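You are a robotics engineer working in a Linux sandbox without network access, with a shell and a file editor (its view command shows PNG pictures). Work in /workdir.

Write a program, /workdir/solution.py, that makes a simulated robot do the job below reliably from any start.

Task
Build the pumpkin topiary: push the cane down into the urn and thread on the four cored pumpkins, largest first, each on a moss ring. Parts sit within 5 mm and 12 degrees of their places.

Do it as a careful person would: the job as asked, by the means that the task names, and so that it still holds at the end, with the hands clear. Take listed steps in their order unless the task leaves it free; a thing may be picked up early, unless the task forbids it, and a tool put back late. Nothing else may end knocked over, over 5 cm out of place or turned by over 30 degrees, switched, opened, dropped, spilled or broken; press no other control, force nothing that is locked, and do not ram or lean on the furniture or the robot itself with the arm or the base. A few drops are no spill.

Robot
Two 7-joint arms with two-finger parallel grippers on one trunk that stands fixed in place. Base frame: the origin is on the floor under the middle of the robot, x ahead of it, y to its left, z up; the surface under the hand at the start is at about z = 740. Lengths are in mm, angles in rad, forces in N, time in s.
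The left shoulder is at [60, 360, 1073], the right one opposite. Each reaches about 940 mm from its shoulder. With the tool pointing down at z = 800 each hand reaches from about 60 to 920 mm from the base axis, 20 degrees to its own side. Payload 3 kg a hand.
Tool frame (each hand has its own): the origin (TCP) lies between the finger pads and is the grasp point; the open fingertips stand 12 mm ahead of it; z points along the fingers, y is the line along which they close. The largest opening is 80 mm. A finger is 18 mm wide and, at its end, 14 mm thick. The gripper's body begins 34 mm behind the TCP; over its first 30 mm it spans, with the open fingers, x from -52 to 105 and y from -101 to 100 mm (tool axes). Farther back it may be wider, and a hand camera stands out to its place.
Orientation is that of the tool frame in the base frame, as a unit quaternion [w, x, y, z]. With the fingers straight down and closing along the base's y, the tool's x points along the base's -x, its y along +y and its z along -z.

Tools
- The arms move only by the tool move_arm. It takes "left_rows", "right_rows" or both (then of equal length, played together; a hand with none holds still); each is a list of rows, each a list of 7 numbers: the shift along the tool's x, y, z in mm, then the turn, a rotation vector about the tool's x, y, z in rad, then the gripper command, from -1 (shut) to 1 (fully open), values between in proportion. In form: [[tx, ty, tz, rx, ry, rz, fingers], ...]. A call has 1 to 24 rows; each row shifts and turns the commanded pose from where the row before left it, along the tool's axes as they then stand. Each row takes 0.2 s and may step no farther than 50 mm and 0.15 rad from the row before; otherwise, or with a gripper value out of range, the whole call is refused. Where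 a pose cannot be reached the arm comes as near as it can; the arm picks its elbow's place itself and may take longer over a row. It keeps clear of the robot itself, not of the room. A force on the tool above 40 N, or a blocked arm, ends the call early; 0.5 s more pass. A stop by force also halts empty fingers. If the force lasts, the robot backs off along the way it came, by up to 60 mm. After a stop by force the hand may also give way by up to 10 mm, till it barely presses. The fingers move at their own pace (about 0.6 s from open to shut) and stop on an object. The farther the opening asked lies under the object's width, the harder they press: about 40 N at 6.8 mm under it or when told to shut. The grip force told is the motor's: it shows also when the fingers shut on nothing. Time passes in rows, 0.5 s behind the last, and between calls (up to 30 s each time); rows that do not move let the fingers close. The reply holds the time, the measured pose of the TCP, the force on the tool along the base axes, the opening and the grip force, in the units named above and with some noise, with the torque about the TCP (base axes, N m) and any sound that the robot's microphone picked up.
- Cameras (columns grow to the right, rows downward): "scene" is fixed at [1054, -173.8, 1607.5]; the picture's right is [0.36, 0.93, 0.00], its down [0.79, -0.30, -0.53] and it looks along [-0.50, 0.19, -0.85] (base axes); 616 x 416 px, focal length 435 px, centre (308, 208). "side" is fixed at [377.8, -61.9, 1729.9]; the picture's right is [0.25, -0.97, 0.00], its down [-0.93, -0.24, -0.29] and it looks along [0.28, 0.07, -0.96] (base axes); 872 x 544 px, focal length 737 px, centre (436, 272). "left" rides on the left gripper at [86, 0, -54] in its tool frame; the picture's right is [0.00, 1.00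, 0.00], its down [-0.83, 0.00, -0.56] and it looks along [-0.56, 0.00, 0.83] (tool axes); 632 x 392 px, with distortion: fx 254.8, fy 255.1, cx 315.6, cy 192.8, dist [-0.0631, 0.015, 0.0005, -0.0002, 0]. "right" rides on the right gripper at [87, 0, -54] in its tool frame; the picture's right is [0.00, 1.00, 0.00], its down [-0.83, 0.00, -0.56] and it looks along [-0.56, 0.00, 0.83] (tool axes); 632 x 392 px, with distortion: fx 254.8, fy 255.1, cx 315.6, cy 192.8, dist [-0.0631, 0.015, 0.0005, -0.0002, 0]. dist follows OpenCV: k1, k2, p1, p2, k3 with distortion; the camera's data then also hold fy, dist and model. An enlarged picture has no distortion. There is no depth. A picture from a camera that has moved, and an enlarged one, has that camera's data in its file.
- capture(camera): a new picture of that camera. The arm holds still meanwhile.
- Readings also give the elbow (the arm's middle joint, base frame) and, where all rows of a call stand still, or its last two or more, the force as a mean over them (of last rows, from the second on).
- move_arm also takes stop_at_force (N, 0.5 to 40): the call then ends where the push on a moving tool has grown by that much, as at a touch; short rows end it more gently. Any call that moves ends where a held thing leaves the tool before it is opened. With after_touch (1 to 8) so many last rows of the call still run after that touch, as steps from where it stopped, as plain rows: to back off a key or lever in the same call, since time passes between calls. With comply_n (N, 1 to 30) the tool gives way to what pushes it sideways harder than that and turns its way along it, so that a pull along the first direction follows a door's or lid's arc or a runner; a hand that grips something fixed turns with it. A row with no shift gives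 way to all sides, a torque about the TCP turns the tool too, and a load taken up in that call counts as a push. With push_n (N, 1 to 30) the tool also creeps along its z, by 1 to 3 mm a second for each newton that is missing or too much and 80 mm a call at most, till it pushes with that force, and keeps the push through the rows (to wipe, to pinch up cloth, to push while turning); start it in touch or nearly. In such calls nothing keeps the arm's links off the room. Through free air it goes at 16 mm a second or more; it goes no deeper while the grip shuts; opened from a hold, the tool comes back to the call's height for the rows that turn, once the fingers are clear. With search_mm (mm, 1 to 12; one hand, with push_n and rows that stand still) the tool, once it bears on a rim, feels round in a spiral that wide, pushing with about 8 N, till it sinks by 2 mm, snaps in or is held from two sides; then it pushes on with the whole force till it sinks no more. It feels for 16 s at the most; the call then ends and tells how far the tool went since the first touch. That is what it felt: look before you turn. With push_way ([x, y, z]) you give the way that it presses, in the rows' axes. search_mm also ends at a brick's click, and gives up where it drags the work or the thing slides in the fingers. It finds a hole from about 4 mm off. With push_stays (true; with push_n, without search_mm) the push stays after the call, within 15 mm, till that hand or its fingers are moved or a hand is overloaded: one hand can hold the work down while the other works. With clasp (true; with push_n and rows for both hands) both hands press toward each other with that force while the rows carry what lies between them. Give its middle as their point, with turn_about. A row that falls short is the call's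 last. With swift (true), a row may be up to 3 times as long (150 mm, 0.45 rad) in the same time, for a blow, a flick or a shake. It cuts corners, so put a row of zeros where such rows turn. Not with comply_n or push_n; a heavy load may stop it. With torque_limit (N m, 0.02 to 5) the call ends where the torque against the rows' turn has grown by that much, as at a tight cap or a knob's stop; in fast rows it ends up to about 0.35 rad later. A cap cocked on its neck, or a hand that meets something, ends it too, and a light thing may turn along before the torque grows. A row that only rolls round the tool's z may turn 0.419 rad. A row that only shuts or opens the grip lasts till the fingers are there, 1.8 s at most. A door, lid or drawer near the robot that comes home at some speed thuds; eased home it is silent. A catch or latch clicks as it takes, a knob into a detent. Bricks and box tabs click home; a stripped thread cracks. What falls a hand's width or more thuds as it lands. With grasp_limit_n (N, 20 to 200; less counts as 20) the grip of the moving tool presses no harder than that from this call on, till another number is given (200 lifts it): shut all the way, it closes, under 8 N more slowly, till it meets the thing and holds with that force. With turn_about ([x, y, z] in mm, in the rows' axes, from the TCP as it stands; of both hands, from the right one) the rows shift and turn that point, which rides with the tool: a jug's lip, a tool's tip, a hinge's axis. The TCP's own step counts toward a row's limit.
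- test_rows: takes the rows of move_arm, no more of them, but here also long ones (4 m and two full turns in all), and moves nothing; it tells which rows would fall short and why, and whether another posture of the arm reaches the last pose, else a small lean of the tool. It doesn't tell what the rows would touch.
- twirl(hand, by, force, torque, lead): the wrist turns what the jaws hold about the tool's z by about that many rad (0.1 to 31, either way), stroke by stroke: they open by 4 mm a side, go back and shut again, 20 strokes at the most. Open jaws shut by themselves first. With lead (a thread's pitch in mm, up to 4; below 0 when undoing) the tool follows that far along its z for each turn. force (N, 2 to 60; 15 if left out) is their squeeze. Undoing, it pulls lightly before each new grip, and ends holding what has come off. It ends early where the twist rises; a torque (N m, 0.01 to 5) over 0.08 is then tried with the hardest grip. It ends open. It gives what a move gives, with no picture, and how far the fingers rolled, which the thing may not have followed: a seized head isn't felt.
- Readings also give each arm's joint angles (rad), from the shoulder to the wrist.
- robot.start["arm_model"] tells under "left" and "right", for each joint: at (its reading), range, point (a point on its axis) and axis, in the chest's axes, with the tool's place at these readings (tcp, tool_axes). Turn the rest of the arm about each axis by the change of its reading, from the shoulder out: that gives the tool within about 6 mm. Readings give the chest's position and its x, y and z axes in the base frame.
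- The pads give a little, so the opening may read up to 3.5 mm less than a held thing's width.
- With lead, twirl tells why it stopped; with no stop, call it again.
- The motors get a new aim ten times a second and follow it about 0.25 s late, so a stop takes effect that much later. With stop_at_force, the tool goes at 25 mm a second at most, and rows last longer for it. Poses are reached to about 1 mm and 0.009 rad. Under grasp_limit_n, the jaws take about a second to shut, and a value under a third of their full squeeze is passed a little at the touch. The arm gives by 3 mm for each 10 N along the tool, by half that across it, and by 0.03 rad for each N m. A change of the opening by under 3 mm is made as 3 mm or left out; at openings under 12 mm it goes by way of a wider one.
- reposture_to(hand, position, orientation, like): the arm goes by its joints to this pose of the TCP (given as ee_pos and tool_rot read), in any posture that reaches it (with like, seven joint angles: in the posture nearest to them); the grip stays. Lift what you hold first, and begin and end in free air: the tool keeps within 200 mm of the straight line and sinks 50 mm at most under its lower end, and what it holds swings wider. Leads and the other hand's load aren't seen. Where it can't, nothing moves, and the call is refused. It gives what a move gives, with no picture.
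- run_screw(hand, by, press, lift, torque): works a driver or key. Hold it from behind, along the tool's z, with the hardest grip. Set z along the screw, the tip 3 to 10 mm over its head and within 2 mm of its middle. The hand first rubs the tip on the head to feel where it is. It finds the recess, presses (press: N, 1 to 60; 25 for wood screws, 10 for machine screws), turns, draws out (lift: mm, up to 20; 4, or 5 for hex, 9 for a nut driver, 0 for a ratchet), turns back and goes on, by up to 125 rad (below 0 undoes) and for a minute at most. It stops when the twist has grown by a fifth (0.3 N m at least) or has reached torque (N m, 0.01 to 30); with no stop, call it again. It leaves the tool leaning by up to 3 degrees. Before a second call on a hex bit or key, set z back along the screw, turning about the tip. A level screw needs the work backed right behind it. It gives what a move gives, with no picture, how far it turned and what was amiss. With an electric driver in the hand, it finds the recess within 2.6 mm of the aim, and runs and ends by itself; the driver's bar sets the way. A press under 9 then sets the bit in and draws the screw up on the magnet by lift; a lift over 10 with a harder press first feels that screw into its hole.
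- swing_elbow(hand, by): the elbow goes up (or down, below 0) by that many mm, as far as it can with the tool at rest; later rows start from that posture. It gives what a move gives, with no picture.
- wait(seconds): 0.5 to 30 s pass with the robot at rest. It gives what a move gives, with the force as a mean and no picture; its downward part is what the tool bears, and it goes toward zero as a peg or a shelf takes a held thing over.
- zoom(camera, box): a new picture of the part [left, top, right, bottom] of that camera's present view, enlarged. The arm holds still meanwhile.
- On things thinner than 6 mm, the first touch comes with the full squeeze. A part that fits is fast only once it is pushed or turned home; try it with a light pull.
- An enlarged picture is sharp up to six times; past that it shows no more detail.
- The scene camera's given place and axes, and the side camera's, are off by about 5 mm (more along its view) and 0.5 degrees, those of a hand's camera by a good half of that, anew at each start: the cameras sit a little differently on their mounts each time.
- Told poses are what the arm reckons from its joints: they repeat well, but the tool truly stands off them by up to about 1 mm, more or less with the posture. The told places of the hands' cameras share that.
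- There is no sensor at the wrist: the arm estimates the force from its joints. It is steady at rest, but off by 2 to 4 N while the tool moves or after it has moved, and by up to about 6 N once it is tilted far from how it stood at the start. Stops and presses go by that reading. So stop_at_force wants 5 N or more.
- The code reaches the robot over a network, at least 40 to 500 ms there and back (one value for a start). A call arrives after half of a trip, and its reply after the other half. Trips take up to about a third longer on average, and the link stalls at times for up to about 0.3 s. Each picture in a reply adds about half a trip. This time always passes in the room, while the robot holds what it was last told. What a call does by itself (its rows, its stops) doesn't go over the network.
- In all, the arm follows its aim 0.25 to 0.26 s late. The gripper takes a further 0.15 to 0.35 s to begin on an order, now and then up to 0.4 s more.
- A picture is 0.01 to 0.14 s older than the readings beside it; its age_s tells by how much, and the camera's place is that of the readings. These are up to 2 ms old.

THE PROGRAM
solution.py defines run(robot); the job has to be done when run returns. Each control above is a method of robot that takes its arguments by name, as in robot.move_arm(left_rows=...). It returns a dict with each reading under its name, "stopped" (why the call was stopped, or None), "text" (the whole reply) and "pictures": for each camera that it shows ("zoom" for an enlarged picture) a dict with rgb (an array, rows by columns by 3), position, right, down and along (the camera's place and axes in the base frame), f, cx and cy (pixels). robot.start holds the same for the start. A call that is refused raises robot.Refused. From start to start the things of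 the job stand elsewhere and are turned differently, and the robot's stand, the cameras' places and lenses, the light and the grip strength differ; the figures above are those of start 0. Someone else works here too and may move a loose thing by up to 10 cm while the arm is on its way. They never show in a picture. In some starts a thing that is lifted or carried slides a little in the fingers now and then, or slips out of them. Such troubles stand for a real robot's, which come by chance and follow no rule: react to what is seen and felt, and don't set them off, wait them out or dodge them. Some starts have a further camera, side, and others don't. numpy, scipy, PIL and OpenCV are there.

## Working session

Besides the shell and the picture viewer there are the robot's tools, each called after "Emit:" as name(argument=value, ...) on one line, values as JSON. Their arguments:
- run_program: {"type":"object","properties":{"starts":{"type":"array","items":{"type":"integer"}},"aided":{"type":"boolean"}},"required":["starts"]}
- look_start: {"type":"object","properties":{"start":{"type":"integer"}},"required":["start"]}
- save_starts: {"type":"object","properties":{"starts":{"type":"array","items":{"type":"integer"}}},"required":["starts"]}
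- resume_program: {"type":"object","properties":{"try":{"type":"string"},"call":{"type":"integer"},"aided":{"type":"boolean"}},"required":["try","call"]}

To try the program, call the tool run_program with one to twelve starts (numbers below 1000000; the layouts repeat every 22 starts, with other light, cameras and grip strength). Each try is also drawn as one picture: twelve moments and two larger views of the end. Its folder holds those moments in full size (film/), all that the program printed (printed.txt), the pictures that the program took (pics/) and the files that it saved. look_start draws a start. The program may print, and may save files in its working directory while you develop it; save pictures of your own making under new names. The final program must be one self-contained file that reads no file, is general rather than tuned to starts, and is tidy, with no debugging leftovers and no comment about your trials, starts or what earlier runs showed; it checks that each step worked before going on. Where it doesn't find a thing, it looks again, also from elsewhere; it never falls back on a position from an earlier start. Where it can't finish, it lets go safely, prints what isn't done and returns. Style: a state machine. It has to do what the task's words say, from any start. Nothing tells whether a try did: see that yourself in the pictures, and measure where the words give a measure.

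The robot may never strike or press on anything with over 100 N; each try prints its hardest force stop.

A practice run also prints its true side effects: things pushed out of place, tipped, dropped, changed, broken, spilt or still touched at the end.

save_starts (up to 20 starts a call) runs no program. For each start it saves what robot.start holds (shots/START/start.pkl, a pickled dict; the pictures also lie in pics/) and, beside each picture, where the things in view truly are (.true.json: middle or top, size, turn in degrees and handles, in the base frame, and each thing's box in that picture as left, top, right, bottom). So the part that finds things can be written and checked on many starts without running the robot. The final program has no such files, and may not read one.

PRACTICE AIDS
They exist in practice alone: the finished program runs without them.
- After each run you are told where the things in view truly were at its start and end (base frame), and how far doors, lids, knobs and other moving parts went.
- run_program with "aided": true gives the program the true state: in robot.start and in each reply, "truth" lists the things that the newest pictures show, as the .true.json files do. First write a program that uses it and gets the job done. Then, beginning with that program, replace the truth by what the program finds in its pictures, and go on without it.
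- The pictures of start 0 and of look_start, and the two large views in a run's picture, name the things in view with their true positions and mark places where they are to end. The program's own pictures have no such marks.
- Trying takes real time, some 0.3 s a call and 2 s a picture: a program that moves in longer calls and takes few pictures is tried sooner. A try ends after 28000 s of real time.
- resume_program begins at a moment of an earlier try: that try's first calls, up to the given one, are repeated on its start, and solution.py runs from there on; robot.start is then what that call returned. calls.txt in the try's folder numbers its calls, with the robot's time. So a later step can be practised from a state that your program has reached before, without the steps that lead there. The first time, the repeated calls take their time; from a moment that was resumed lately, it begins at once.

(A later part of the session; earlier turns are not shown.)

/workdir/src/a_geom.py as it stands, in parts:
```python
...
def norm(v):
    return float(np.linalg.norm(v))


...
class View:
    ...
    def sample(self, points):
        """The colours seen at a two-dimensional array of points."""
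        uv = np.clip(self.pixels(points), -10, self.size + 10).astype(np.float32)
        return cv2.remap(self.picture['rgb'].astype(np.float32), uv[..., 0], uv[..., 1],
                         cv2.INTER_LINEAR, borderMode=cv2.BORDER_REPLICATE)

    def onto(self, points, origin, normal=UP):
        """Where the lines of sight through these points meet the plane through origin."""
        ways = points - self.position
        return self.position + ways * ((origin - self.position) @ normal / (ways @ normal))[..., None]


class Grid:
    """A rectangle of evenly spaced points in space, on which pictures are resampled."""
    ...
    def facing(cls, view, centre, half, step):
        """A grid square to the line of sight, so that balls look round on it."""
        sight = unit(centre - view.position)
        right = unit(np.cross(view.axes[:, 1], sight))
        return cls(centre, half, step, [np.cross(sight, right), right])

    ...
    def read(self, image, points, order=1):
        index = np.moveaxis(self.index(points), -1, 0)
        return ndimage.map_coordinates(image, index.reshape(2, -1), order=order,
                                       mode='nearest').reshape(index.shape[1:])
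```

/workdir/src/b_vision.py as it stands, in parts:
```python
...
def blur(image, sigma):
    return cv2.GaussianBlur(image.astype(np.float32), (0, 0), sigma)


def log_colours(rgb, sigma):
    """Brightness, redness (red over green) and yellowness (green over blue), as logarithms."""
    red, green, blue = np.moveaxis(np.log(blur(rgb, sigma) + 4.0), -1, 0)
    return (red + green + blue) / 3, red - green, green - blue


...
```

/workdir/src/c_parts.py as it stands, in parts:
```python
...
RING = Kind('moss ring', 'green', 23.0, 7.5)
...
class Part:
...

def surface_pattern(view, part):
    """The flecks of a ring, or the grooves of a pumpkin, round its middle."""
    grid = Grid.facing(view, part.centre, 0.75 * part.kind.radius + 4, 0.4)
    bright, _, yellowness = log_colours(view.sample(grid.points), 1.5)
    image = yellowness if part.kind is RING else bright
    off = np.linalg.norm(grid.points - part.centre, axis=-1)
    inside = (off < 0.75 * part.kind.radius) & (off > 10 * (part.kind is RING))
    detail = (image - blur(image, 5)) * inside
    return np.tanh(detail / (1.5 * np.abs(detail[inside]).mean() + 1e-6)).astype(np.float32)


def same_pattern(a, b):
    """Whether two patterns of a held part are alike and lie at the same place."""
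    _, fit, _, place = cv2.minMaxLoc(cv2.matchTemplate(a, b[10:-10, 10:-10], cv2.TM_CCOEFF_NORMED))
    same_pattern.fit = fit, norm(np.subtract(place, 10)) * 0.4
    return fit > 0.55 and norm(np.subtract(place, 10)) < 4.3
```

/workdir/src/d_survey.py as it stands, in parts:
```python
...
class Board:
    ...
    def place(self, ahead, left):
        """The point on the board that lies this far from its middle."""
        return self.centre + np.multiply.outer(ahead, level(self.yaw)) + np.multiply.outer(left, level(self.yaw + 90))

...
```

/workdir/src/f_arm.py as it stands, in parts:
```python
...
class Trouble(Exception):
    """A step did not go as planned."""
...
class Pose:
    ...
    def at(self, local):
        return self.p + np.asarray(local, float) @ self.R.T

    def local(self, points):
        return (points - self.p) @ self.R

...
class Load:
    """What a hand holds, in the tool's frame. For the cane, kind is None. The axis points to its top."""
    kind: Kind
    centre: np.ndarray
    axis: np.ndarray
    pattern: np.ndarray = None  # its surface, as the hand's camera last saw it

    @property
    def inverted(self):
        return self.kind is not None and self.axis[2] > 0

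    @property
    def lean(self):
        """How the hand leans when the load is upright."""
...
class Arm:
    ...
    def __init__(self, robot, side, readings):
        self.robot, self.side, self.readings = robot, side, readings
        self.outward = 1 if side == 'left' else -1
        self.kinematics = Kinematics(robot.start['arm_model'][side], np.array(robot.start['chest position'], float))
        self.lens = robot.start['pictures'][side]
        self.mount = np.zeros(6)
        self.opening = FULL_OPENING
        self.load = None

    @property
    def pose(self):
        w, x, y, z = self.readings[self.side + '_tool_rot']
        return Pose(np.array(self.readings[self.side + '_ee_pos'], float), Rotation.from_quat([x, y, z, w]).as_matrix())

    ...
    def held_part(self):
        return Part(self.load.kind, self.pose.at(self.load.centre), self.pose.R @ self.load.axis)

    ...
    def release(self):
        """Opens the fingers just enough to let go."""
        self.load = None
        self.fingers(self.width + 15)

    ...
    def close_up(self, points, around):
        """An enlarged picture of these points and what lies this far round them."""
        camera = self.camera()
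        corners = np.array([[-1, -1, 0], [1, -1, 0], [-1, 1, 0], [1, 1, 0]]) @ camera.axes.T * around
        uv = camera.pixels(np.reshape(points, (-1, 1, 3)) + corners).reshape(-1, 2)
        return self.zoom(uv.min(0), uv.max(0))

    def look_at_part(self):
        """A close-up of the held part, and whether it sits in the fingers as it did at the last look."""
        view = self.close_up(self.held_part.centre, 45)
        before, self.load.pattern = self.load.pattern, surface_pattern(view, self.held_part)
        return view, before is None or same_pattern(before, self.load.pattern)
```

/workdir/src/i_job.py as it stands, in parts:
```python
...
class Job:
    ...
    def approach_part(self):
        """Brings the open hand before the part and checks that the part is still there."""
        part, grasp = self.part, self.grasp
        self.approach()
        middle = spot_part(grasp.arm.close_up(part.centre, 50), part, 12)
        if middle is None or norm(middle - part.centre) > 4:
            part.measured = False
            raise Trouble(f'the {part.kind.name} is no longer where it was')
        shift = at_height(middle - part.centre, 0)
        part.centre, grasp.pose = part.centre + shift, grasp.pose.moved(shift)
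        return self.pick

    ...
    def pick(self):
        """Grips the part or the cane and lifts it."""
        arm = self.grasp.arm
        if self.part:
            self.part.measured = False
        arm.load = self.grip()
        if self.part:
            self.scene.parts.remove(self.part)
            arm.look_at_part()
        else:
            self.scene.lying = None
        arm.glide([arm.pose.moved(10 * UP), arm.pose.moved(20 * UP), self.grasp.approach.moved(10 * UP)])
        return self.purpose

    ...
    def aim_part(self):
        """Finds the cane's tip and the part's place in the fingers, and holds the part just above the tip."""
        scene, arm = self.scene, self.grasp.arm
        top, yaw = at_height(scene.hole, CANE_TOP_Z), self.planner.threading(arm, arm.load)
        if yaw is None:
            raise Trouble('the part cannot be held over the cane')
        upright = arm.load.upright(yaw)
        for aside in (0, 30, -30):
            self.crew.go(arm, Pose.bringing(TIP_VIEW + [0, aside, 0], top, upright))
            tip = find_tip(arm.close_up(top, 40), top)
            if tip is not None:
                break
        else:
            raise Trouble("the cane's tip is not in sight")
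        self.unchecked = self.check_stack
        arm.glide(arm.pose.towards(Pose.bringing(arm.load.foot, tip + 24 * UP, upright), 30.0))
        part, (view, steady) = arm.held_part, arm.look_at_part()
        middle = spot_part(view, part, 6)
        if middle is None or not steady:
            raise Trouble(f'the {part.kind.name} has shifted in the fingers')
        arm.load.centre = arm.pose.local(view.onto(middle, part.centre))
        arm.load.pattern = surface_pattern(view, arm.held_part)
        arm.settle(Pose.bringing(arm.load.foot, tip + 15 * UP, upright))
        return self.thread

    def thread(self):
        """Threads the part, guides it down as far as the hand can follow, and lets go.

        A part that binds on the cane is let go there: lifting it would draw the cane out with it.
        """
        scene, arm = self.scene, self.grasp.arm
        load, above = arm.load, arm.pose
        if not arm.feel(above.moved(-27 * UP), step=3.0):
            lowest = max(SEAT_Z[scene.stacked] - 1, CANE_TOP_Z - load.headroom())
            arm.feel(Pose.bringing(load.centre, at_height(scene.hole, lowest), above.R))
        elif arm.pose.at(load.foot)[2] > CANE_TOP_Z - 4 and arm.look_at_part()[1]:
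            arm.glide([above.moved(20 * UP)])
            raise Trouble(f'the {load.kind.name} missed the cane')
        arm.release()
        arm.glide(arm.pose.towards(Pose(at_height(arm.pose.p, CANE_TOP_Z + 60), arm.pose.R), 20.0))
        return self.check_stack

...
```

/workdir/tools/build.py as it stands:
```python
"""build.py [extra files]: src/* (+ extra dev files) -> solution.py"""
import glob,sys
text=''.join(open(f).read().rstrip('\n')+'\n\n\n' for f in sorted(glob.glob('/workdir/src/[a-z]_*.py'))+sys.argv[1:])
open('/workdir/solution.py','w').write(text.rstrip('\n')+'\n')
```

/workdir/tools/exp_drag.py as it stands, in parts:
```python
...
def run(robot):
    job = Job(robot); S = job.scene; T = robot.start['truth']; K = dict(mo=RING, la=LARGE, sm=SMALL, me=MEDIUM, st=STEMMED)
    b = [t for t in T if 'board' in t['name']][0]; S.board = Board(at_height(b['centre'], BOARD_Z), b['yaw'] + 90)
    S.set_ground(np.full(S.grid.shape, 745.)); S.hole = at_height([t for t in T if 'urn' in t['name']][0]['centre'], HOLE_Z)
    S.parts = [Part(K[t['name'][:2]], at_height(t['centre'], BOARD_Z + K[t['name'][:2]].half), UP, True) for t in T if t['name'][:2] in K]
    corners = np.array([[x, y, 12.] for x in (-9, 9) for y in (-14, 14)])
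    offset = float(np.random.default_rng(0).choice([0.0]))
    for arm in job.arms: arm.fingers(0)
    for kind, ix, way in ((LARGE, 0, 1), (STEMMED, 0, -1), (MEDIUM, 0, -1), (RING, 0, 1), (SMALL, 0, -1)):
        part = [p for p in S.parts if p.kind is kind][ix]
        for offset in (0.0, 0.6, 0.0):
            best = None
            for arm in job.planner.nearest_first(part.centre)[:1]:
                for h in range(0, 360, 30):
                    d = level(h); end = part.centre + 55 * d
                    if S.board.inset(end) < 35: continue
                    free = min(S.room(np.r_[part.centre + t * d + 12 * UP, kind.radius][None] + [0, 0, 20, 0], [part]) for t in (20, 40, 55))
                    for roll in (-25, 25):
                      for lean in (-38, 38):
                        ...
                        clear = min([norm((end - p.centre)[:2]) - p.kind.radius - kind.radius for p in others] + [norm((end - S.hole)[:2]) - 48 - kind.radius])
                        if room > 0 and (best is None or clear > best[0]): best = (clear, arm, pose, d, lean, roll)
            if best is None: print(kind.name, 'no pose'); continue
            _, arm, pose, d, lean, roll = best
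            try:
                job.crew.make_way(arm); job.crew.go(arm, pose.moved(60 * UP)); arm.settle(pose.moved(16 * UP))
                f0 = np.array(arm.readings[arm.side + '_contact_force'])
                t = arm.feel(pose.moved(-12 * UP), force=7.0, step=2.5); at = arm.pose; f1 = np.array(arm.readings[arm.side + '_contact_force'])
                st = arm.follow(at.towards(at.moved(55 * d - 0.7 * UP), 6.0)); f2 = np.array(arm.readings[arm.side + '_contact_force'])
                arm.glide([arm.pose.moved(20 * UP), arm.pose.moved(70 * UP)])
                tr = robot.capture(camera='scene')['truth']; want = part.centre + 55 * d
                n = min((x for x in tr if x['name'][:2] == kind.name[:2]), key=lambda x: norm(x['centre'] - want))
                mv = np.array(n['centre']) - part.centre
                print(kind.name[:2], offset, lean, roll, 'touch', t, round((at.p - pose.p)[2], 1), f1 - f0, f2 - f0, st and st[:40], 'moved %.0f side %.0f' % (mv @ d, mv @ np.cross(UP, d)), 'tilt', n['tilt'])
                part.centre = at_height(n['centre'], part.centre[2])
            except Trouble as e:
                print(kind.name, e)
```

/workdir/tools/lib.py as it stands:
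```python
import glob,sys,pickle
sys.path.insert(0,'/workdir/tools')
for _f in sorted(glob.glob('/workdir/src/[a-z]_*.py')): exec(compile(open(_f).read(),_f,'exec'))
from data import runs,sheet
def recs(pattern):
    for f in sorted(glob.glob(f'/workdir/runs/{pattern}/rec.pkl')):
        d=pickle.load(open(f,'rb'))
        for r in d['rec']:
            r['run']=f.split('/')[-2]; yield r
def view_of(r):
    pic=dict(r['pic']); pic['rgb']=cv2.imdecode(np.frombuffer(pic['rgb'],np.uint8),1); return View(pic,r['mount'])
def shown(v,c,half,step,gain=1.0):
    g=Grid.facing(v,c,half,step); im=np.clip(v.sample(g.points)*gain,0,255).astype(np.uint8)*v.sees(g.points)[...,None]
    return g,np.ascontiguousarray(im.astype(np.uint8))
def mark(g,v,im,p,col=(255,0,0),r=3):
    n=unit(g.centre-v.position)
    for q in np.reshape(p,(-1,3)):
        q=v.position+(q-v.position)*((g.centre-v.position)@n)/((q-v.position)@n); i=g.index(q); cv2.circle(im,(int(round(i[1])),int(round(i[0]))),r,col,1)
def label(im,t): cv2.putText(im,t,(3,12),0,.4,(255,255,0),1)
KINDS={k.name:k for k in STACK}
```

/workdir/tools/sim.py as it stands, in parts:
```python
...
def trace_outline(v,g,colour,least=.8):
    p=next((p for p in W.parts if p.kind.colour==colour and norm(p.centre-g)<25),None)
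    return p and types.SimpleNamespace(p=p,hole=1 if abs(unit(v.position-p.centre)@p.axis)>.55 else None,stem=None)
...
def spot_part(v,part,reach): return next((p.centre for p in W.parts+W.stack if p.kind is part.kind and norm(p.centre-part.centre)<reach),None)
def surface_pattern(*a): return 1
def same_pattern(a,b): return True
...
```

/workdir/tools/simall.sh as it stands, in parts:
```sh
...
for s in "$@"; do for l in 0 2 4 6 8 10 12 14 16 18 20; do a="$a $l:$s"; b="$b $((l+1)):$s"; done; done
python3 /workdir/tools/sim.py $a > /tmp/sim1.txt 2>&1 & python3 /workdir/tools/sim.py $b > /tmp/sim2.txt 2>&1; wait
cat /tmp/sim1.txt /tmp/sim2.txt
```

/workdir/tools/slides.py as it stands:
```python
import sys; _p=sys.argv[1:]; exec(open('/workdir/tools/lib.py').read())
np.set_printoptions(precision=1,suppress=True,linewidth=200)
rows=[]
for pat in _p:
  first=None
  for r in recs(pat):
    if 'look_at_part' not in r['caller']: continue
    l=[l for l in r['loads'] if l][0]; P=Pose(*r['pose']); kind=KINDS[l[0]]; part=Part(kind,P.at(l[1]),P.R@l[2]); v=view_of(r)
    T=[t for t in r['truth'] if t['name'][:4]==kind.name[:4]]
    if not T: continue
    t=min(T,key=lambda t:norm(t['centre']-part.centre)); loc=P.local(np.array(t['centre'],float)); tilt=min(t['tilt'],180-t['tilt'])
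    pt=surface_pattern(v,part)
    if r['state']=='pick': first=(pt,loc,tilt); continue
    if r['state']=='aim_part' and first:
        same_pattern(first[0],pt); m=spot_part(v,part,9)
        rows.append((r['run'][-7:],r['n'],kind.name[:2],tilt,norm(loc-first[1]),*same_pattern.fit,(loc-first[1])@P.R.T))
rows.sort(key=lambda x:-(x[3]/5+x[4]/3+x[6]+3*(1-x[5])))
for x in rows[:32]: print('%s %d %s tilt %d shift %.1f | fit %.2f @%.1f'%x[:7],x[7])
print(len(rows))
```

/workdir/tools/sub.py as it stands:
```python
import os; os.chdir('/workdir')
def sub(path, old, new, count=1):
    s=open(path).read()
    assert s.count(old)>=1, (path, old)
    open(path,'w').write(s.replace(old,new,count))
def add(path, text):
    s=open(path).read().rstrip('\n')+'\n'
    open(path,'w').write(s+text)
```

Emit:
run_program(starts=[12,4], aided=true)

```text
start 12: the program ran to its end; ended at 200 s after 115 calls; force stops 0; side effects: none; picture: runs/021_start12/film.png
truly, at the start (base frame, mm): iron urn middle [754.0, -19.0, 782.0], turned -91.0 degrees; moss ring middle [682.0, 82.0, 759.0], turned -99.0 degrees; large cored pumpkin middle [723.0, -227.0, 771.0], turned 74.0 degrees; moss ring middle [831.0, 192.0, 759.0], turned 101.0 degrees; medium cored pumpkin middle [823.0, 93.0, 769.0], turned -151.0 degrees; moss ring middle [595.0, 174.0, 759.0], turned -51.0 degrees; small cored pumpkin middle [755.0, 236.0, 767.0], turned -155.0 degrees; moss ring middle [611.0, -232.0, 759.0], turned -141.0 degrees; stemmed cored pumpkin middle [823.0, -115.0, 771.0], turned -169.0 degrees; garden cane middle [614.0, -18.0, 768.0], turned 179.0 degrees; topiary board middle [714.0, -19.0, 754.0], turned -91.0 degrees; folded blue t-shirt middle [763.0, -413.0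, 771.0], turned -89.0 degrees; folded blue t-shirt middle [761.0, -410.0, 750.0], turned -91.0 degrees
truly, at the end (base frame, mm): iron urn middle [754.0, -19.0, 782.0], turned -91.0 degrees; moss ring middle [660.0, 58.0, 759.0], turned -97.0 degrees; large cored pumpkin middle [721.0, -167.0, 771.0], turned 80.0 degrees; moss ring middle [831.0, 192.0, 759.0], turned 101.0 degrees; medium cored pumpkin middle [768.0, 128.0, 769.0], turned -152.0 degrees; moss ring middle [595.0, 174.0, 759.0], turned -51.0 degrees; small cored pumpkin middle [724.0, 185.0, 767.0], turned -155.0 degrees; moss ring middle [611.0, -232.0, 759.0], turned -141.0 degrees; stemmed cored pumpkin middle [753.0, -228.0, 767.0], turned 125.0 degrees; garden cane middle [614.0, -18.0, 768.0], turned 179.0 degrees; topiary board middle [714.0, -19.0, 754.0], turned -91.0 degrees; orange t-shirt middle [977.0, -26.0, 766.0], its own corners (two of the hem, then the upper outer ends) [[995.0, -34.0, 741.0], [961.0, 24.0, 741.0], [939.0, 60.0, 745.0], [1043.0, -99.0, 741.0]], the middle of its top edge [977.0, 88.0, 741.0], 24% lying open
la 0.0 -38 -25 touch True -4.8 [-1. -1. -0.] [-2.  0.  1.] None moved 0 side -1 tilt 0
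la 0.6 -38 -25 touch True -2.0 [2. 1. 1.] [ 0. -3.  1.] None moved 59 side 1 tilt 0
la 0.0 -38 -25 touch True -5.4 [-3. -0. -0.] [-3. -1.  2.] None moved -2 side -1 tilt 0
st 0.0 38 -25 touch False -11.5 [ 0. -1.  1.] [-0.  1.  0.] None moved 89 side 32 tilt 66
st 0.6 -38 -25 touch True 6.0 [0. 0. 2.] [-1. -2. -0.] None moved 40 side -9 tilt 142
stemmed pumpkin no pose
me 0.0 -38 -25 touch True -3.5 [-0.  0.  2.] [-1. -1. -0.] None moved 7 side -3 tilt 0
me 0.6 -38 -25 touch True -0.7 [-2.  1. -1.] [ 2.  0. -1.] None moved 60 side 2 tilt 0
me 0.0 -38 -25 touch True -4.1 [ 1. -1.  1.] [ 0.  1. -0.] None moved -2 side -2 tilt 0
mo 0.0 -38 -25 touch True -3.7 [-0.  1.  2.] [-0.  1.  1.] None moved 15 side -0 tilt 0
mo 0.6 -38 -25 touch True -0.5 [ 0.  1. -1.] [ 1.  1. -0.] None moved 1 side 0 tilt 0
mo 0.0 -38 -25 touch True -3.4 [0. 2. 1.] [ 0.  1. -1.] None moved 18 side 1 tilt 0
sm 0.0 -38 -25 touch True -3.7 [-0.  0. -0.] [1. 0. 2.] None moved 4 side -3 tilt 0
sm 0.6 -38 -25 touch True -3.1 [ 0. -0. -0.] [ 1.  0. -1.] None moved 57 side 2 tilt 0
sm 0.0 -38 -25 touch True -3.8 [-0. -1.  2.] [ 1. -2.  2.] None moved -1 side -0 tilt 0

start 4: the program ran to its end; ended at 220 s after 114 calls; force stops 0; side effects: none; picture: runs/021_start4/film.png
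truly, at the start (base frame, mm): iron urn middle [748.0, -56.0, 782.0], turned -88.0 degrees; moss ring middle [614.0, 186.0, 759.0], turned -91.0 degrees; large cored pumpkin middle [844.0, -285.0, 771.0], turned -111.0 degrees; moss ring middle [630.0, 91.0, 759.0], turned -75.0 degrees; medium cored pumpkin middle [805.0, 95.0, 769.0], turned 43.0 degrees; moss ring middle [575.0, -236.0, 758.0], turned -77.0 degrees; small cored pumpkin middle [707.0, 172.0, 767.0], turned -155.0 degrees; moss ring middle [661.0, -81.0, 759.0], turned -164.0 degrees; stemmed cored pumpkin middle [810.0, -153.0, 771.0], turned -14.0 degrees; garden cane middle [608.0, -62.0, 768.0], turned -179.0 degrees; topiary board middle [708.0, -58.0, 754.0], turned -88.0 degrees; folded blue t-shirt middle [763.0, -463.0, 771.0], turned -89.0 degrees; folded blue t-shirt middle [761.0, -460.0, 750.0], turned -91.0 degrees
truly, at the end (base frame, mm): iron urn middle [748.0, -56.0, 782.0], turned -88.0 degrees; moss ring middle [627.0, 162.0, 759.0], turned -88.0 degrees; large cored pumpkin middle [793.0, -252.0, 771.0], turned -105.0 degrees; moss ring middle [630.0, 91.0, 759.0], turned -75.0 degrees; medium cored pumpkin middle [749.0, 66.0, 769.0], turned 48.0 degrees; moss ring middle [575.0, -236.0, 758.0], turned -77.0 degrees; small cored pumpkin middle [709.0, 114.0, 767.0], turned -153.0 degrees; moss ring middle [661.0, -81.0, 759.0], turned -164.0 degrees; stemmed cored pumpkin middle [765.0, -155.0, 773.0], turned -29.0 degrees; garden cane middle [608.0, -62.0, 768.0], turned -179.0 degrees; topiary board middle [708.0, -58.0, 754.0], turned -88.0 degrees; orange t-shirt middle [977.0, -76.0, 766.0], its own corners (two of the hem, then the upper outer ends) [[995.0,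 -84.0, 741.0], [961.0, -26.0, 741.0], [939.0, 10.0, 745.0], [1043.0, -149.0, 741.0]], the middle of its top edge [977.0, 38.0, 741.0], 24% lying open; index card middle [836.0, 590.0, 881.0], turned -90.0 degrees
la 0.0 -38 -25 touch True -5.0 [1. 1. 0.] [1. 1. 0.] None moved 3 side -2 tilt 0
la 0.6 -38 -25 touch True -3.1 [ 1.  1. -0.] [ 1.  1. -2.] None moved 58 side -0 tilt 0
la 0.0 -38 -25 touch True -4.7 [-1. -2.  3.] [ 0. -1.  2.] None moved -1 side -0 tilt 0
stemmed pumpkin no pose
st 0.6 -38 25 touch True -2.0 [ 1. -1.  3.] [-2. -4. 19.] None moved 45 side 3 tilt 66
st 0.0 -38 -25 touch True 8.5 [0. 1. 1.] [-0.  1.  1.] None moved -1 side -0 tilt 65
me 0.0 -38 -25 touch True -3.9 [ 2. -2.  3.] [-2. -1. -1.] None moved 0 side -1 tilt 0
me 0.6 -38 -25 touch True -2.0 [-1.  3. -0.] [-1.  3. -0.] None moved 57 side -1 tilt 0
me 0.0 -38 -25 touch True -3.5 [ 0. -1.  2.] [-1. -0.  2.] None moved 5 side -1 tilt 0
mo 0.0 -38 -25 touch True -3.0 [-1. -0.  3.] [-1. -1.  4.] None moved 27 side -1 tilt 0
mo 0.6 -38 -25 touch True 0.0 [-2. -0.  3.] [ 0. -0.  4.] None moved 63 side -33 tilt 0
moss ring no pose
sm 0.0 -38 -25 touch True -3.3 [ 0. -0.  2.] [ 1. -0.  2.] None moved 1 side -1 tilt 0
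sm 0.6 -38 -25 touch True -1.8 [-0.  2.  1.] [0. 2. 4.] None moved 56 side 1 tilt 0
sm 0.0 -38 -25 touch True -3.3 [-0.  0. -1.] [ 0.  0. -2.] None moved 0 side -2 tilt 0
```

```bash
cd /workdir; sed -i 's/st = arm.follow(at.towards(at.moved(55 \* d - 0.7 \* UP), 6.0))/at2 = at.moved(-2 * UP); st = arm.follow([at2] + at2.towards(at2.moved(55 * d), 6.0))/; s/for offset in (0.0, 0.6, 0.0)/for offset in (0.0, 0.3, 0.6)/; s/((LARGE, 0, 1), (STEMMED, 0, -1), (MEDIUM, 0, -1), (RING, 0, 1), (SMALL, 0, -1))/((LARGE, 0, 1), (MEDIUM, 0, -1), (RING, 0, 1), (RING, 2, 1), (RING, 3, 1), (SMALL, 0, -1))/' tools/exp_drag.py; python3 tools/build.py tools/exp_drag.py
```

```text
(no output)
```

Emit:
run_program(starts=[12,5], aided=true)

```text
start 12: the program ran to its end; ended at 269 s after 151 calls; force stops 0; side effects: none; picture: runs/022_start12/film.png
truly, at the start (base frame, mm): iron urn middle [754.0, -19.0, 782.0], turned -91.0 degrees; moss ring middle [682.0, 82.0, 759.0], turned -99.0 degrees; large cored pumpkin middle [723.0, -227.0, 771.0], turned 74.0 degrees; moss ring middle [831.0, 192.0, 759.0], turned 101.0 degrees; medium cored pumpkin middle [823.0, 93.0, 769.0], turned -151.0 degrees; moss ring middle [595.0, 174.0, 759.0], turned -51.0 degrees; small cored pumpkin middle [755.0, 236.0, 767.0], turned -155.0 degrees; moss ring middle [611.0, -232.0, 759.0], turned -141.0 degrees; stemmed cored pumpkin middle [823.0, -115.0, 771.0], turned -169.0 degrees; garden cane middle [614.0, -18.0, 768.0], turned 179.0 degrees; topiary board middle [714.0, -19.0, 754.0], turned -91.0 degrees; folded blue t-shirt middle [763.0, -413.0, 771.0], turned -89.0 degrees; folded blue t-shirt middle [761.0, -410.0, 750.0], turned -91.0 degrees
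truly, at the end (base frame, mm): iron urn middle [754.0, -19.0, 782.0], turned -91.0 degrees; moss ring middle [658.0, 41.0, 759.0], turned -147.0 degrees; large cored pumpkin middle [760.0, -243.0, 771.0], turned 76.0 degrees; moss ring middle [831.0, 192.0, 759.0], turned 101.0 degrees; medium cored pumpkin middle [720.0, 141.0, 769.0], turned -132.0 degrees; moss ring middle [622.0, 165.0, 759.0], turned -62.0 degrees; small cored pumpkin middle [656.0, 135.0, 767.0], turned -146.0 degrees; moss ring middle [640.0, -151.0, 759.0], turned -140.0 degrees; stemmed cored pumpkin middle [823.0, -115.0, 771.0], turned -169.0 degrees; garden cane middle [614.0, -18.0, 768.0], turned 178.0 degrees; topiary board middle [714.0, -19.0, 754.0], turned -91.0 degrees; orange t-shirt middle [977.0, -26.0, 766.0], its own corners (two of the hem, then the upper outer ends) [[995.0, -34.0, 741.0], [961.0, 24.0, 741.0], [939.0, 60.0, 745.0], [1043.0, -99.0, 741.0]], the middle of its top edge [977.0, 88.0, 741.0], 24% lying open
la 0.0 -38 -25 touch True -5.4 [1. 2. 1.] [ 1. -3.  7.] None moved 46 side -3 tilt 0
la 0.3 -38 -25 touch True -3.0 [-1.  1. -0.] [ 1.  1. -0.] None moved 8 side -1 tilt 0
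la 0.6 -38 -25 touch True -2.1 [-0.  1. -1.] [-1.  1. -1.] None moved 63 side -1 tilt 0
me 0.0 -38 -25 touch True -3.6 [ 0. -1.  2.] [-0. -1.  0.] None moved -0 side -1 tilt 0
me 0.3 -38 -25 touch True -2.1 [ 1. -1.  1.] [ 3. -1.  3.] None moved 55 side -2 tilt 0
me 0.6 -38 -25 touch True -1.4 [1. 1. 1.] [ 2. -0.  1.] None moved 57 side -4 tilt 0
mo 0.0 -38 -25 touch True -3.7 [0. 1. 2.] [-0.  1. 16.] None moved 34 side 1 tilt 0
mo 0.3 -38 -25 touch True -0.6 [-0.  0. -0.] [-0. -1. -2.] None moved 7 side 5 tilt 0
mo 0.6 -38 -25 touch True -0.7 [ 0. -0.  0.] [ 1.  1. -0.] None moved 10 side 10 tilt 0
mo 0.0 -38 25 touch True -3.3 [1. 0. 1.] [-4. -2.  8.] None moved 49 side 1 tilt 0
mo 0.3 -38 -25 touch True -0.4 [-1.  0. -2.] [-1.  1. -1.] None moved 13 side 0 tilt 0
mo 0.6 -38 -25 touch True -0.3 [2. 0. 1.] [0. 0. 4.] None moved 18 side 2 tilt 0
mo 0.0 -38 -25 touch True -2.8 [1. 1. 2.] [ 0. -2.  8.] None moved 47 side -2 tilt 0
mo 0.3 -38 25 touch True -1.3 [-1. -1.  2.] [ 0. -2.  0.] None moved 21 side -1 tilt 0
mo 0.6 -38 25 touch True -0.5 [ 0. -1.  2.] [-2. -0.  8.] None moved 20 side -3 tilt 0
sm 0.0 -38 -25 touch True -5.5 [0. 2. 1.] [2. 3. 8.] None moved 46 side -1 tilt 0
sm 0.3 38 -25 touch True -2.2 [ 2. -2. -0.] [3. 0. 1.] None moved 67 side 5 tilt 0
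sm 0.6 -38 -25 touch True -2.9 [-0.  0.  1.] [-0. -0.  1.] None moved 59 side -2 tilt 0

start 5: the program ran to its end; ended at 239 s after 130 calls; force stops 0; side effects: none; picture: runs/022_start5/film.png
truly, at the start (base frame, mm): iron urn middle [694.0, 15.0, 782.0], turned -77.0 degrees; moss ring middle [570.0, 218.0, 755.0], turned -21.0 degrees; large cored pumpkin middle [828.0, -185.0, 771.0], turned 116.0 degrees; moss ring middle [737.0, 285.0, 759.0], turned 37.0 degrees; medium cored pumpkin middle [730.0, 202.0, 769.0], turned 100.0 degrees; moss ring middle [695.0, -85.0, 759.0], turned -90.0 degrees; small cored pumpkin middle [828.0, 281.0, 767.0], turned 92.0 degrees; moss ring middle [655.0, -158.0, 759.0], turned -23.0 degrees; stemmed cored pumpkin middle [822.0, 184.0, 771.0], turned 117.0 degrees; garden cane middle [615.0, 40.0, 768.0], turned 29.0 degrees; folded blue t-shirt middle [763.0, -363.0, 771.0], turned -89.0 degrees; folded blue t-shirt middle [761.0, -360.0, 750.0], turned -91.0 degrees; topiary board middle [715.0, 40.0, 754.0], turned -90.0 degrees
truly, at the end (base frame, mm): iron urn middle [693.0, 15.0, 782.0], turned -77.0 degrees; moss ring middle [653.0, 245.0, 759.0], turned -19.0 degrees; large cored pumpkin middle [765.0, -123.0, 771.0], turned 116.0 degrees; moss ring middle [736.0, 285.0, 759.0], turned 37.0 degrees; medium cored pumpkin middle [647.0, 146.0, 769.0], turned 109.0 degrees; moss ring middle [667.0, -117.0, 759.0], turned -92.0 degrees; small cored pumpkin middle [730.0, 175.0, 767.0], turned 103.0 degrees; moss ring middle [653.0, -165.0, 759.0], turned -25.0 degrees; stemmed cored pumpkin middle [821.0, 184.0, 771.0], turned 117.0 degrees; garden cane middle [614.0, 39.0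, 768.0], turned -179.0 degrees; topiary board middle [714.0, 40.0, 754.0], turned -90.0 degrees; orange t-shirt middle [977.0, 24.0, 766.0], its own corners (two of the hem, then the upper outer ends) [[995.0, 16.0, 741.0], [961.0, 75.0, 741.0], [939.0, 111.0, 745.0], [1043.0, -49.0, 741.0]], the middle of its top edge [977.0, 139.0, 741.0], 24% lying open
la 0.0 -38 -25 touch True -4.8 [0. 0. 1.] [ 1.  0. -0.] None moved 7 side -6 tilt 0
la 0.3 -38 -25 touch True -3.0 [-1.  0.  2.] [ 2. -0.  4.] None moved 55 side 1 tilt 0
la 0.6 -38 -25 touch True -2.3 [-0.  0.  0.] [ 0. -0.  2.] None moved 57 side 1 tilt 0
me 0.0 -38 -25 touch True -3.6 [-1.  1.  3.] [ 1. -0.  1.] None moved 3 side -2 tilt 0
me 0.3 -38 -25 touch True -1.4 [ 1. -0.  2.] [1. 1. 5.] None moved 51 side 1 tilt 0
me 0.6 -38 -25 touch True -1.7 [-0. -0. -0.] [11.  4.  6.] None moved 46 side 8 tilt 0
mo 0.0 -38 25 touch True -4.0 [ 0. -1.  1.] [-7. -7. 14.] None moved 46 side -1 tilt 0
mo 0.3 -38 25 touch True -0.9 [-1.  0.  0.] [-2. -1.  0.] None moved 17 side 1 tilt 0
mo 0.6 -38 -25 touch True 0.2 [0. 0. 1.] [-4. -2.  8.] None moved 31 side -3 tilt 0
mo 0.0 -38 -25 touch True -3.3 [-1.  1.  2.] [ 0. -0. 14.] None moved 34 side 0 tilt 0
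mo 0.3 -38 25 touch True -1.3 [-2. -1. -0.] [-1.  0. -1.] None moved 23 side -0 tilt 0
mo 0.6 -38 -25 touch True -0.7 [-0.  0.  2.] [-0. -0. -0.] None moved 51 side -35 tilt 0
moss ring no pose
moss ring no pose
moss ring no pose
sm 0.0 -38 -25 touch True -2.7 [ 2. -1.  1.] [3. 2. 3.] None moved 45 side -16 tilt 0
sm 0.3 -38 -25 touch True -1.9 [-2. -0.  1.] [-2.  1.  2.] None moved 37 side -16 tilt 0
sm 0.6 -38 25 touch True -1.0 [ 0.  1. -1.] [ 1.  2. -0.] None moved 59 side -0 tilt 0
```

```bash
cd /workdir; ls runs/*/rec.pkl; python3 tools/slides.py '01[6-9]*' '020*'; grep -h "shifted" runs/0*/log.txt | cut -c1-160 | sort | uniq | head -30
```

```text
runs/015_start12/rec.pkl
runs/015_start19/rec.pkl
runs/016_start0/rec.pkl
runs/016_start1/rec.pkl
runs/016_start16/rec.pkl
runs/016_start18/rec.pkl
runs/017_start1/rec.pkl
runs/017_start10/rec.pkl
runs/017_start14/rec.pkl
runs/017_start16/rec.pkl
runs/017_start18/rec.pkl
runs/017_start3/rec.pkl
runs/017_start6/rec.pkl
runs/017_start8/rec.pkl
runs/020_start10/rec.pkl
runs/020_start13/rec.pkl
runs/020_start14/rec.pkl
runs/020_start17/rec.pkl
runs/020_start18/rec.pkl
runs/020_start3/rec.pkl
runs/020_start4/rec.pkl
runs/020_start5/rec.pkl
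runs/020_start6/rec.pkl
runs/020_start8/rec.pkl
runs/020_start9/rec.pkl
_start3 314 mo tilt 1 shift 5.4 | fit 0.24 @5.1 [ 0.9 -1.9 -5. ]
_start4 376 mo tilt 0 shift 2.7 | fit 0.13 @1.8 [ 0.1 -1.8 -2. ]
_start6 474 mo tilt 1 shift 1.3 | fit 0.21 @2.0 [ 0.2 -1.2 -0.4]
_start4 240 la tilt 2 shift 0.9 | fit 0.72 @3.2 [-0.4  0.7 -0.4]
_start4 166 mo tilt 0 shift 3.1 | fit 0.74 @2.9 [ 0.1  2.2 -2.1]
_start5 351 sm tilt 3 shift 5.6 | fit 0.79 @1.6 [ 1.1 -1.  -5.4]
start17 316 sm tilt 1 shift 2.0 | fit 0.61 @1.4 [-1.1 -1.7 -0.4]
start10 381 sm tilt 1 shift 1.6 | fit 0.63 @1.4 [-0.9  1.2 -0.5]
_start5 298 me tilt 1 shift 2.9 | fit 0.72 @1.3 [ 0.2 -2.8 -0.5]
start13 197 la tilt 0 shift 1.4 | fit 0.84 @2.0 [-1.2  0.5 -0.3]
start13 571 st tilt 1 shift 0.9 | fit 0.86 @2.0 [0.7 0.5 0.2]
start13 445 sm tilt 1 shift 1.3 | fit 0.87 @1.8 [-0.9  0.7 -0.6]
start18 248 mo tilt 1 shift 0.5 | fit 0.46 @0.8 [ 0.1 -0.5 -0.1]
start18 595 mo tilt 1 shift 1.1 | fit 0.66 @1.1 [-0.1 -0.2 -1.1]
start13 315 la tilt 1 shift 1.3 | fit 0.85 @1.6 [-0.2  1.  -0.8]
start18 354 mo tilt 1 shift 1.2 | fit 0.73 @1.3 [-0.5  1.1  0.4]
start13 393 me tilt 1 shift 1.1 | fit 0.88 @1.7 [-0.5  0.8 -0.6]
start13 243 la tilt 0 shift 1.1 | fit 0.85 @1.8 [ 0.2  0.9 -0.6]
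_start6 361 sm tilt 1 shift 1.8 | fit 0.76 @0.9 [ 0.  -1.8 -0.2]
_start8 278 me tilt 1 shift 1.6 | fit 0.83 @1.1 [-1.   0.9 -0.8]
_start3 491 sm tilt 1 shift 1.3 | fit 0.65 @0.6 [ 0.3 -1.3  0.2]
_start1 372 sm tilt 0 shift 0.8 | fit 0.74 @1.2 [0.3 0.4 0.6]
_start3 413 me tilt 0 shift 2.4 | fit 0.83 @0.9 [ 0.4 -2.3  0.8]
_start9 466 st tilt 2 shift 1.2 | fit 0.82 @0.9 [-1.   0.2  0.6]
start14 390 st tilt 2 shift 0.7 | fit 0.87 @1.1 [-0.6  0.2  0.1]
_start3 607 st tilt 1 shift 1.7 | fit 0.84 @0.9 [-0.5 -1.6 -0.1]
start13 419 mo tilt 0 shift 1.7 | fit 0.90 @1.3 [-1.5  0.8 -0.1]
_start1 227 mo tilt 0 shift 1.9 | fit 0.91 @1.2 [-0.8  1.7  0.4]
_start6 256 me tilt 0 shift 1.7 | fit 0.89 @1.2 [ 0.3 -1.4 -0.8]
start14 285 me tilt 1 shift 1.3 | fit 0.82 @0.9 [ 0.2 -1.3 -0. ]
start16 523 sm tilt 1 shift 0.5 | fit 0.74 @0.9 [-0.4  0.3 -0.1]
start13 493 sm tilt 1 shift 0.9 | fit 0.69 @0.6 [-0.8 -0.2 -0. ]
140
160 aim_part TROUBLE the moss ring has shifted in the fingers ['0.90@0.2', 'pat0.74@2.9', '0.76@5.2']
175 aim_part TROUBLE the moss ring has shifted in the fingers ['0.93@0.3', 'pat0.51', '0.73@1.5']
193 aim_part TROUBLE the large pumpkin has shifted in the fingers ['0.90@1.1', 'pat0.84@2.0', '0.79@2.7']
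205 aim_part TROUBLE the moss ring has shifted in the fingers ['0.94@0.7', 'pat0.60', '0.70@1.6']
234 aim_part TROUBLE the large pumpkin has shifted in the fingers ['0.90@0.2', 'pat0.72@3.2', '0.71@4.0']
239 aim_part TROUBLE the large pumpkin has shifted in the fingers ['0.89@0.8', 'pat0.85@1.8', '0.81@2.7']
242 aim_part TROUBLE the moss ring has shifted in the fingers ['0.91@1.2', 'pat0.46@0.8', '0.76@2.0']
270 aim_part TROUBLE the moss ring has shifted in the fingers ['0.76@1.1', 'pat0.42', '0.74@2.5']
299 aim_part TROUBLE the moss ring has shifted in the fingers ['0.93@0.3', 'pat0.51', '0.72@1.5']
308 aim_part TROUBLE the moss ring has shifted in the fingers ['0.96@0.6', 'pat0.24@5.1', '0.63@3.2']
325 aim_part TROUBLE the moss ring has shifted in the fingers ['0.78@0.2', 'pat0.34', '0.75@2.0']
347 aim_part TROUBLE the moss ring has shifted in the fingers ['0.92@3.1', 'pat0.57', '0.71@2.5']
349 aim_part TROUBLE the moss ring has shifted in the fingers ['0.92@0.3', 'pat0.49', '0.75@2.1']
372 aim_part TROUBLE the moss ring has shifted in the fingers ['0.85@1.8', 'pat0.13@1.8', '0.72@4.0']
388 aim_part TROUBLE the moss ring has shifted in the fingers ['0.77@0.5', 'pat0.37', '0.71@2.5']
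395 aim_part TROUBLE the moss ring has shifted in the fingers ['0.90@3.1', 'pat0.53', '0.73@1.6']
441 aim_part TROUBLE the small pumpkin has shifted in the fingers ['0.78@3.1', 'pat0.87@1.8', '0.85@2.7']
444 aim_part TROUBLE the moss ring has shifted in the fingers ['0.92@2.9', 'pat0.53', '0.75@2.9']
456 aim_part TROUBLE the moss ring has shifted in the fingers ['0.74@0.5', 'pat0.37', '0.75@2.5']
470 aim_part TROUBLE the moss ring has shifted in the fingers ['0.97@1.7', 'pat0.21@2.0', '0.78@3.0']
496 aim_part TROUBLE the moss ring has shifted in the fingers ['0.91@2.7', 'pat0.54', '0.72@1.4']
513 aim_part TROUBLE the moss ring has shifted in the fingers ['0.75@0.2', 'pat0.42', '0.76@2.1']
565 aim_part TROUBLE the stemmed pumpkin has shifted in the fingers ['0.89@1.8', 'pat0.86@2.0', '0.59@0.7']
569 aim_part TROUBLE the moss ring has shifted in the fingers ['0.74@0.8', 'pat0.30', '0.68@1.5']
589 aim_part TROUBLE the moss ring has shifted in the fingers ['0.92@2.6', 'pat0.40', '0.71@2.2']
639 aim_part TROUBLE the moss ring has shifted in the fingers ['0.77@0.6', 'pat0.34', '0.75@2.5']
648 aim_part TROUBLE the moss ring has shifted in the fingers ['0.92@2.5', 'pat0.51', '0.73@1.8']
693 aim_part TROUBLE the moss ring has shifted in the fingers ['0.76@0.5', 'pat0.39', '0.75@2.5']
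708 aim_part TROUBLE the moss ring has shifted in the fingers ['0.92@2.6', 'pat0.54', '0.70@1.4']
749 aim_part TROUBLE the moss ring has shifted in the fingers ['0.77@0.8', 'pat0.40', '0.73@3.0']
```

```bash
cd /workdir; python3 - <<'E'
exec(open('/workdir/tools/sub.py').read())
# --- in-hand look
sub('src/f_arm.py','''    def look_at_part(self):
        """A close-up of the held part, and whether it sits in the fingers as it did at the last look."""
        view = self.close_up(self.held_part.centre, 45)
        before, self.load.pattern = self.load.pattern, surface_pattern(view, self.held_part)
        return view, before is None or same_pattern(before, self.load.pattern)''','''    def look_at_part(self):
        """Finds the place of the upright part in the fingers; tells whether it is there, untipped since the last look."""
        load, part = self.load, self.held_part
        view = self.close_up(part.centre, 45)
        middle = spot_part(view, part, 8)
        if middle is None:
            return False
        load.centre = self.pose.local(view.onto(middle, part.centre))
        before, load.grooves = load.grooves, groove_pattern(view, self.held_part)
        return before is None or load.kind is RING or same_pattern(before, load.grooves)''')
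sub('src/f_arm.py',"pattern: np.ndarray = None  # its surface, as the hand's camera last saw it","grooves: np.ndarray = None  # as the hand's camera last saw them")
sub('src/f_arm.py',"""            self.load = None
            raise Trouble(f'the {self.side} hand lost what it held')""","""            self.release()
            raise Trouble(f'the {self.side} hand lost what it held')""")
sub('src/c_parts.py','''def surface_pattern(view, part):
    """The flecks of a ring, or the grooves of a pumpkin, round its middle."""
    grid = Grid.facing(view, part.centre, 0.75 * part.kind.radius + 4, 0.4)
    bright, _, yellowness = log_colours(view.sample(grid.points), 1.5)
    image = yellowness if part.kind is RING else bright
    off = np.linalg.norm(grid.points - part.centre, axis=-1)
    inside = (off < 0.75 * part.kind.radius) & (off > 10 * (part.kind is RING))
    detail = (image - blur(image, 5)) * inside
''','''def confirm_part(view, part):
    """A point on the line of sight to the middle of this part, if its edges or its outline show it at its place."""
    outline = trace_outline(view, part.centre, part.kind.colour)
    middles = [spot_part(view, part, 12), outline and outline.middle]
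    return next((middle for middle in middles if middle is not None and norm(middle - part.centre) < 4), None)


def groove_pattern(view, part):
    """The grooves of a pumpkin round its middle, which move off that middle when it tips."""
    grid = Grid.facing(view, part.centre, 0.75 * part.kind.radius + 4, 0.4)
    bright = log_colours(view.sample(grid.points), 1.5)[0]
    inside = np.linalg.norm(grid.points - part.centre, axis=-1) < 0.75 * part.kind.radius
    detail = (bright - blur(bright, 5)) * inside
''')
sub('src/c_parts.py',"return fit > 0.55 and norm(np.subtract(place, 10)) < 4.3","return fit > 0.5 and 0.4 * norm(np.subtract(place, 10)) < 2.2")
sub('src/i_job.py','''        middle = spot_part(grasp.arm.close_up(part.centre, 50), part, 12)
        if middle is None or norm(middle - part.centre) > 4:
            part.measured = False
''','''        middle = confirm_part(grasp.arm.close_up(part.centre, 50), part)
        if middle is None:
            part.measured = False
            self.planner.dead_ends.append(grasp.pose)
''')
sub('src/i_job.py','''            self.scene.parts.remove(self.part)
            arm.look_at_part()
        else:
            self.scene.lying = None
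''','''            self.scene.parts.remove(self.part)
        else:
            self.scene.lying = None
        if self.purpose == self.aim_part:
            arm.look_at_part()
''')
sub('src/i_job.py','''        part, (view, steady) = arm.held_part, arm.look_at_part()
        middle = spot_part(view, part, 6)
        if middle is None or not steady:
            raise Trouble(f'the {part.kind.name} has shifted in the fingers')
        arm.load.centre = arm.pose.local(view.onto(middle, part.centre))
        arm.load.pattern = surface_pattern(view, arm.held_part)
''','''        if not arm.look_at_part():
            raise Trouble(f'the {arm.load.kind.name} has tipped in the fingers')
''')
sub('src/i_job.py',"and arm.look_at_part()[1]:","and arm.look_at_part():")
sub('tools/sim.py',"def surface_pattern(*a): return 1","def groove_pattern(*a): return 1\ndef confirm_part(v,p): return spot_part(v,p,4)")
E
cat > tools/slides.py <<'E'
import sys; _p=sys.argv[1:]; exec(open('/workdir/tools/lib.py').read())
np.set_printoptions(precision=1,suppress=True,linewidth=200)
rows=[]; fits=[]
for pat in _p:
  first=None
  for r in recs(pat):
    if 'look_at_part' not in r['caller'] and 'see_load' not in r['caller']: continue
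    l=[l for l in r['loads'] if l][0]; P=Pose(*r['pose']); kind=KINDS[l[0]]; part=Part(kind,P.at(l[1]),P.R@l[2]); v=view_of(r)
    T=[t for t in r['truth'] or [] if t['name'][:4]==kind.name[:4]]
    if not T or abs(np.degrees(np.arctan2(-l[2][0],-l[2][2]))+45)>3: continue
    t=min(T,key=lambda t:norm(t['centre']-part.centre)); loc=P.local(np.array(t['centre'],float)); tilt=min(t['tilt'],180-t['tilt'])
    m=spot_part(v,part,8); fits.append((round(spot_part.fit,2),m is not None,r['run'][-7:],r['n'],r['state'],kind.name[:2],None if m is None else round(norm((view_of(r).onto(m,part.centre)-t['centre'])[:2]),1)))
    if m is None or kind is RING: first=None; continue
    part.centre=v.onto(m,part.centre); pt=groove_pattern(v,part)
    if r['state']=='pick': first=(pt,loc,tilt); continue
    if first and first[0].shape==pt.shape:
        same_pattern(first[0],pt)
        rows.append((r['run'][-7:],r['n'],kind.name[:2],tilt,norm(loc-first[1]),*same_pattern.fit,(loc-first[1])@P.R.T))
rows.sort(key=lambda x:-(x[3]/5+x[4]/3+x[6]+3*(1-x[5])))
for x in rows[:14]: print('%s %d %s tilt %d shift %.1f | fit %.2f @%.1f'%x[:7],x[7])
print(len(rows)); print(sorted(fits,key=lambda f:f[0])[:10],len(fits)); print(sorted(fits,key=lambda f:-(f[-1] or 9))[:10])
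E
python3 tools/slides.py '01[6-9]*' '020*'
```

```text
_start5 351 sm tilt 3 shift 5.6 | fit 0.80 @0.9 [ 1.1 -1.  -5.4]
_start4 240 la tilt 2 shift 0.9 | fit 0.74 @1.7 [-0.4  0.7 -0.4]
start17 316 sm tilt 1 shift 2.0 | fit 0.61 @0.9 [-1.1 -1.7 -0.4]
_start5 298 me tilt 1 shift 2.9 | fit 0.74 @0.9 [ 0.2 -2.8 -0.5]
_start4 508 sm tilt 1 shift 0.7 | fit 0.70 @1.4 [ 0.3 -0.3 -0.6]
_start3 491 sm tilt 1 shift 1.3 | fit 0.64 @0.9 [ 0.3 -1.3  0.2]
_start6 361 sm tilt 1 shift 1.8 | fit 0.76 @0.9 [ 0.  -1.8 -0.2]
start13 493 sm tilt 1 shift 0.9 | fit 0.68 @0.8 [-0.8 -0.2 -0. ]
_start3 413 me tilt 0 shift 2.4 | fit 0.83 @0.9 [ 0.4 -2.3  0.8]
_start6 286 me tilt 1 shift 1.3 | fit 0.89 @1.2 [ 1.2 -0.7 -0.2]
start16 523 sm tilt 1 shift 0.5 | fit 0.74 @0.9 [-0.4  0.3 -0.1]
_start9 292 me tilt 0 shift 1.5 | fit 0.86 @1.1 [-1.   0.4 -1.1]
_start9 466 st tilt 2 shift 1.2 | fit 0.84 @0.6 [-1.   0.2  0.6]
start10 381 sm tilt 1 shift 1.6 | fit 0.66 @0.0 [-0.9  1.2 -0.5]
58
[(np.float32(0.37), True, 'start14', 280, 'pick', 'me', 0.6), (np.float32(0.39), True, 'start10', 322, 'pick', 'me', 0.7), (np.float32(0.41), True, '_start9', 287, 'pick', 'me', 2.1), (np.float32(0.43), True, 'start13', 629, 'pick', 'st', 0.1), (np.float32(0.45), True, '_start6', 256, 'aim_part', 'me', 1.2), (np.float32(0.46), True, '_start6', 286, 'aim_part', 'me', 1.2), (np.float32(0.47), True, '_start6', 281, 'pick', 'me', 1.8), (np.float32(0.47), True, 'start13', 386, 'pick', 'me', 1.1), (np.float32(0.47), True, '_start8', 443, 'pick', 'st', 0.9), (np.float32(0.48), True, 'start10', 327, 'aim_part', 'me', 0.7)] 289
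[(np.float32(0.74), True, '_start8', 420, 'aim_part', 'mo', 2.9), (np.float32(0.66), True, 'start18', 505, 'aim_part', 'mo', 2.8), (np.float32(0.74), True, '_start8', 415, 'pick', 'mo', 2.8), (np.float32(0.71), True, '_start4', 240, 'aim_part', 'la', 2.6), (np.float32(0.84), True, '_start6', 198, 'aim_part', 'la', 2.6), (np.float32(0.81), True, '_start9', 387, 'aim_part', 'sm', 2.6), (np.float32(0.71), True, '_start8', 229, 'aim_part', 'mo', 2.5), (np.float32(0.81), True, '_start5', 187, 'pick', 'la', 2.4), (np.float32(0.76), True, '_start4', 166, 'aim_part', 'mo', 2.3), (np.float32(0.78), True, '_start5', 270, 'aim_part', 'mo', 2.3)]
```

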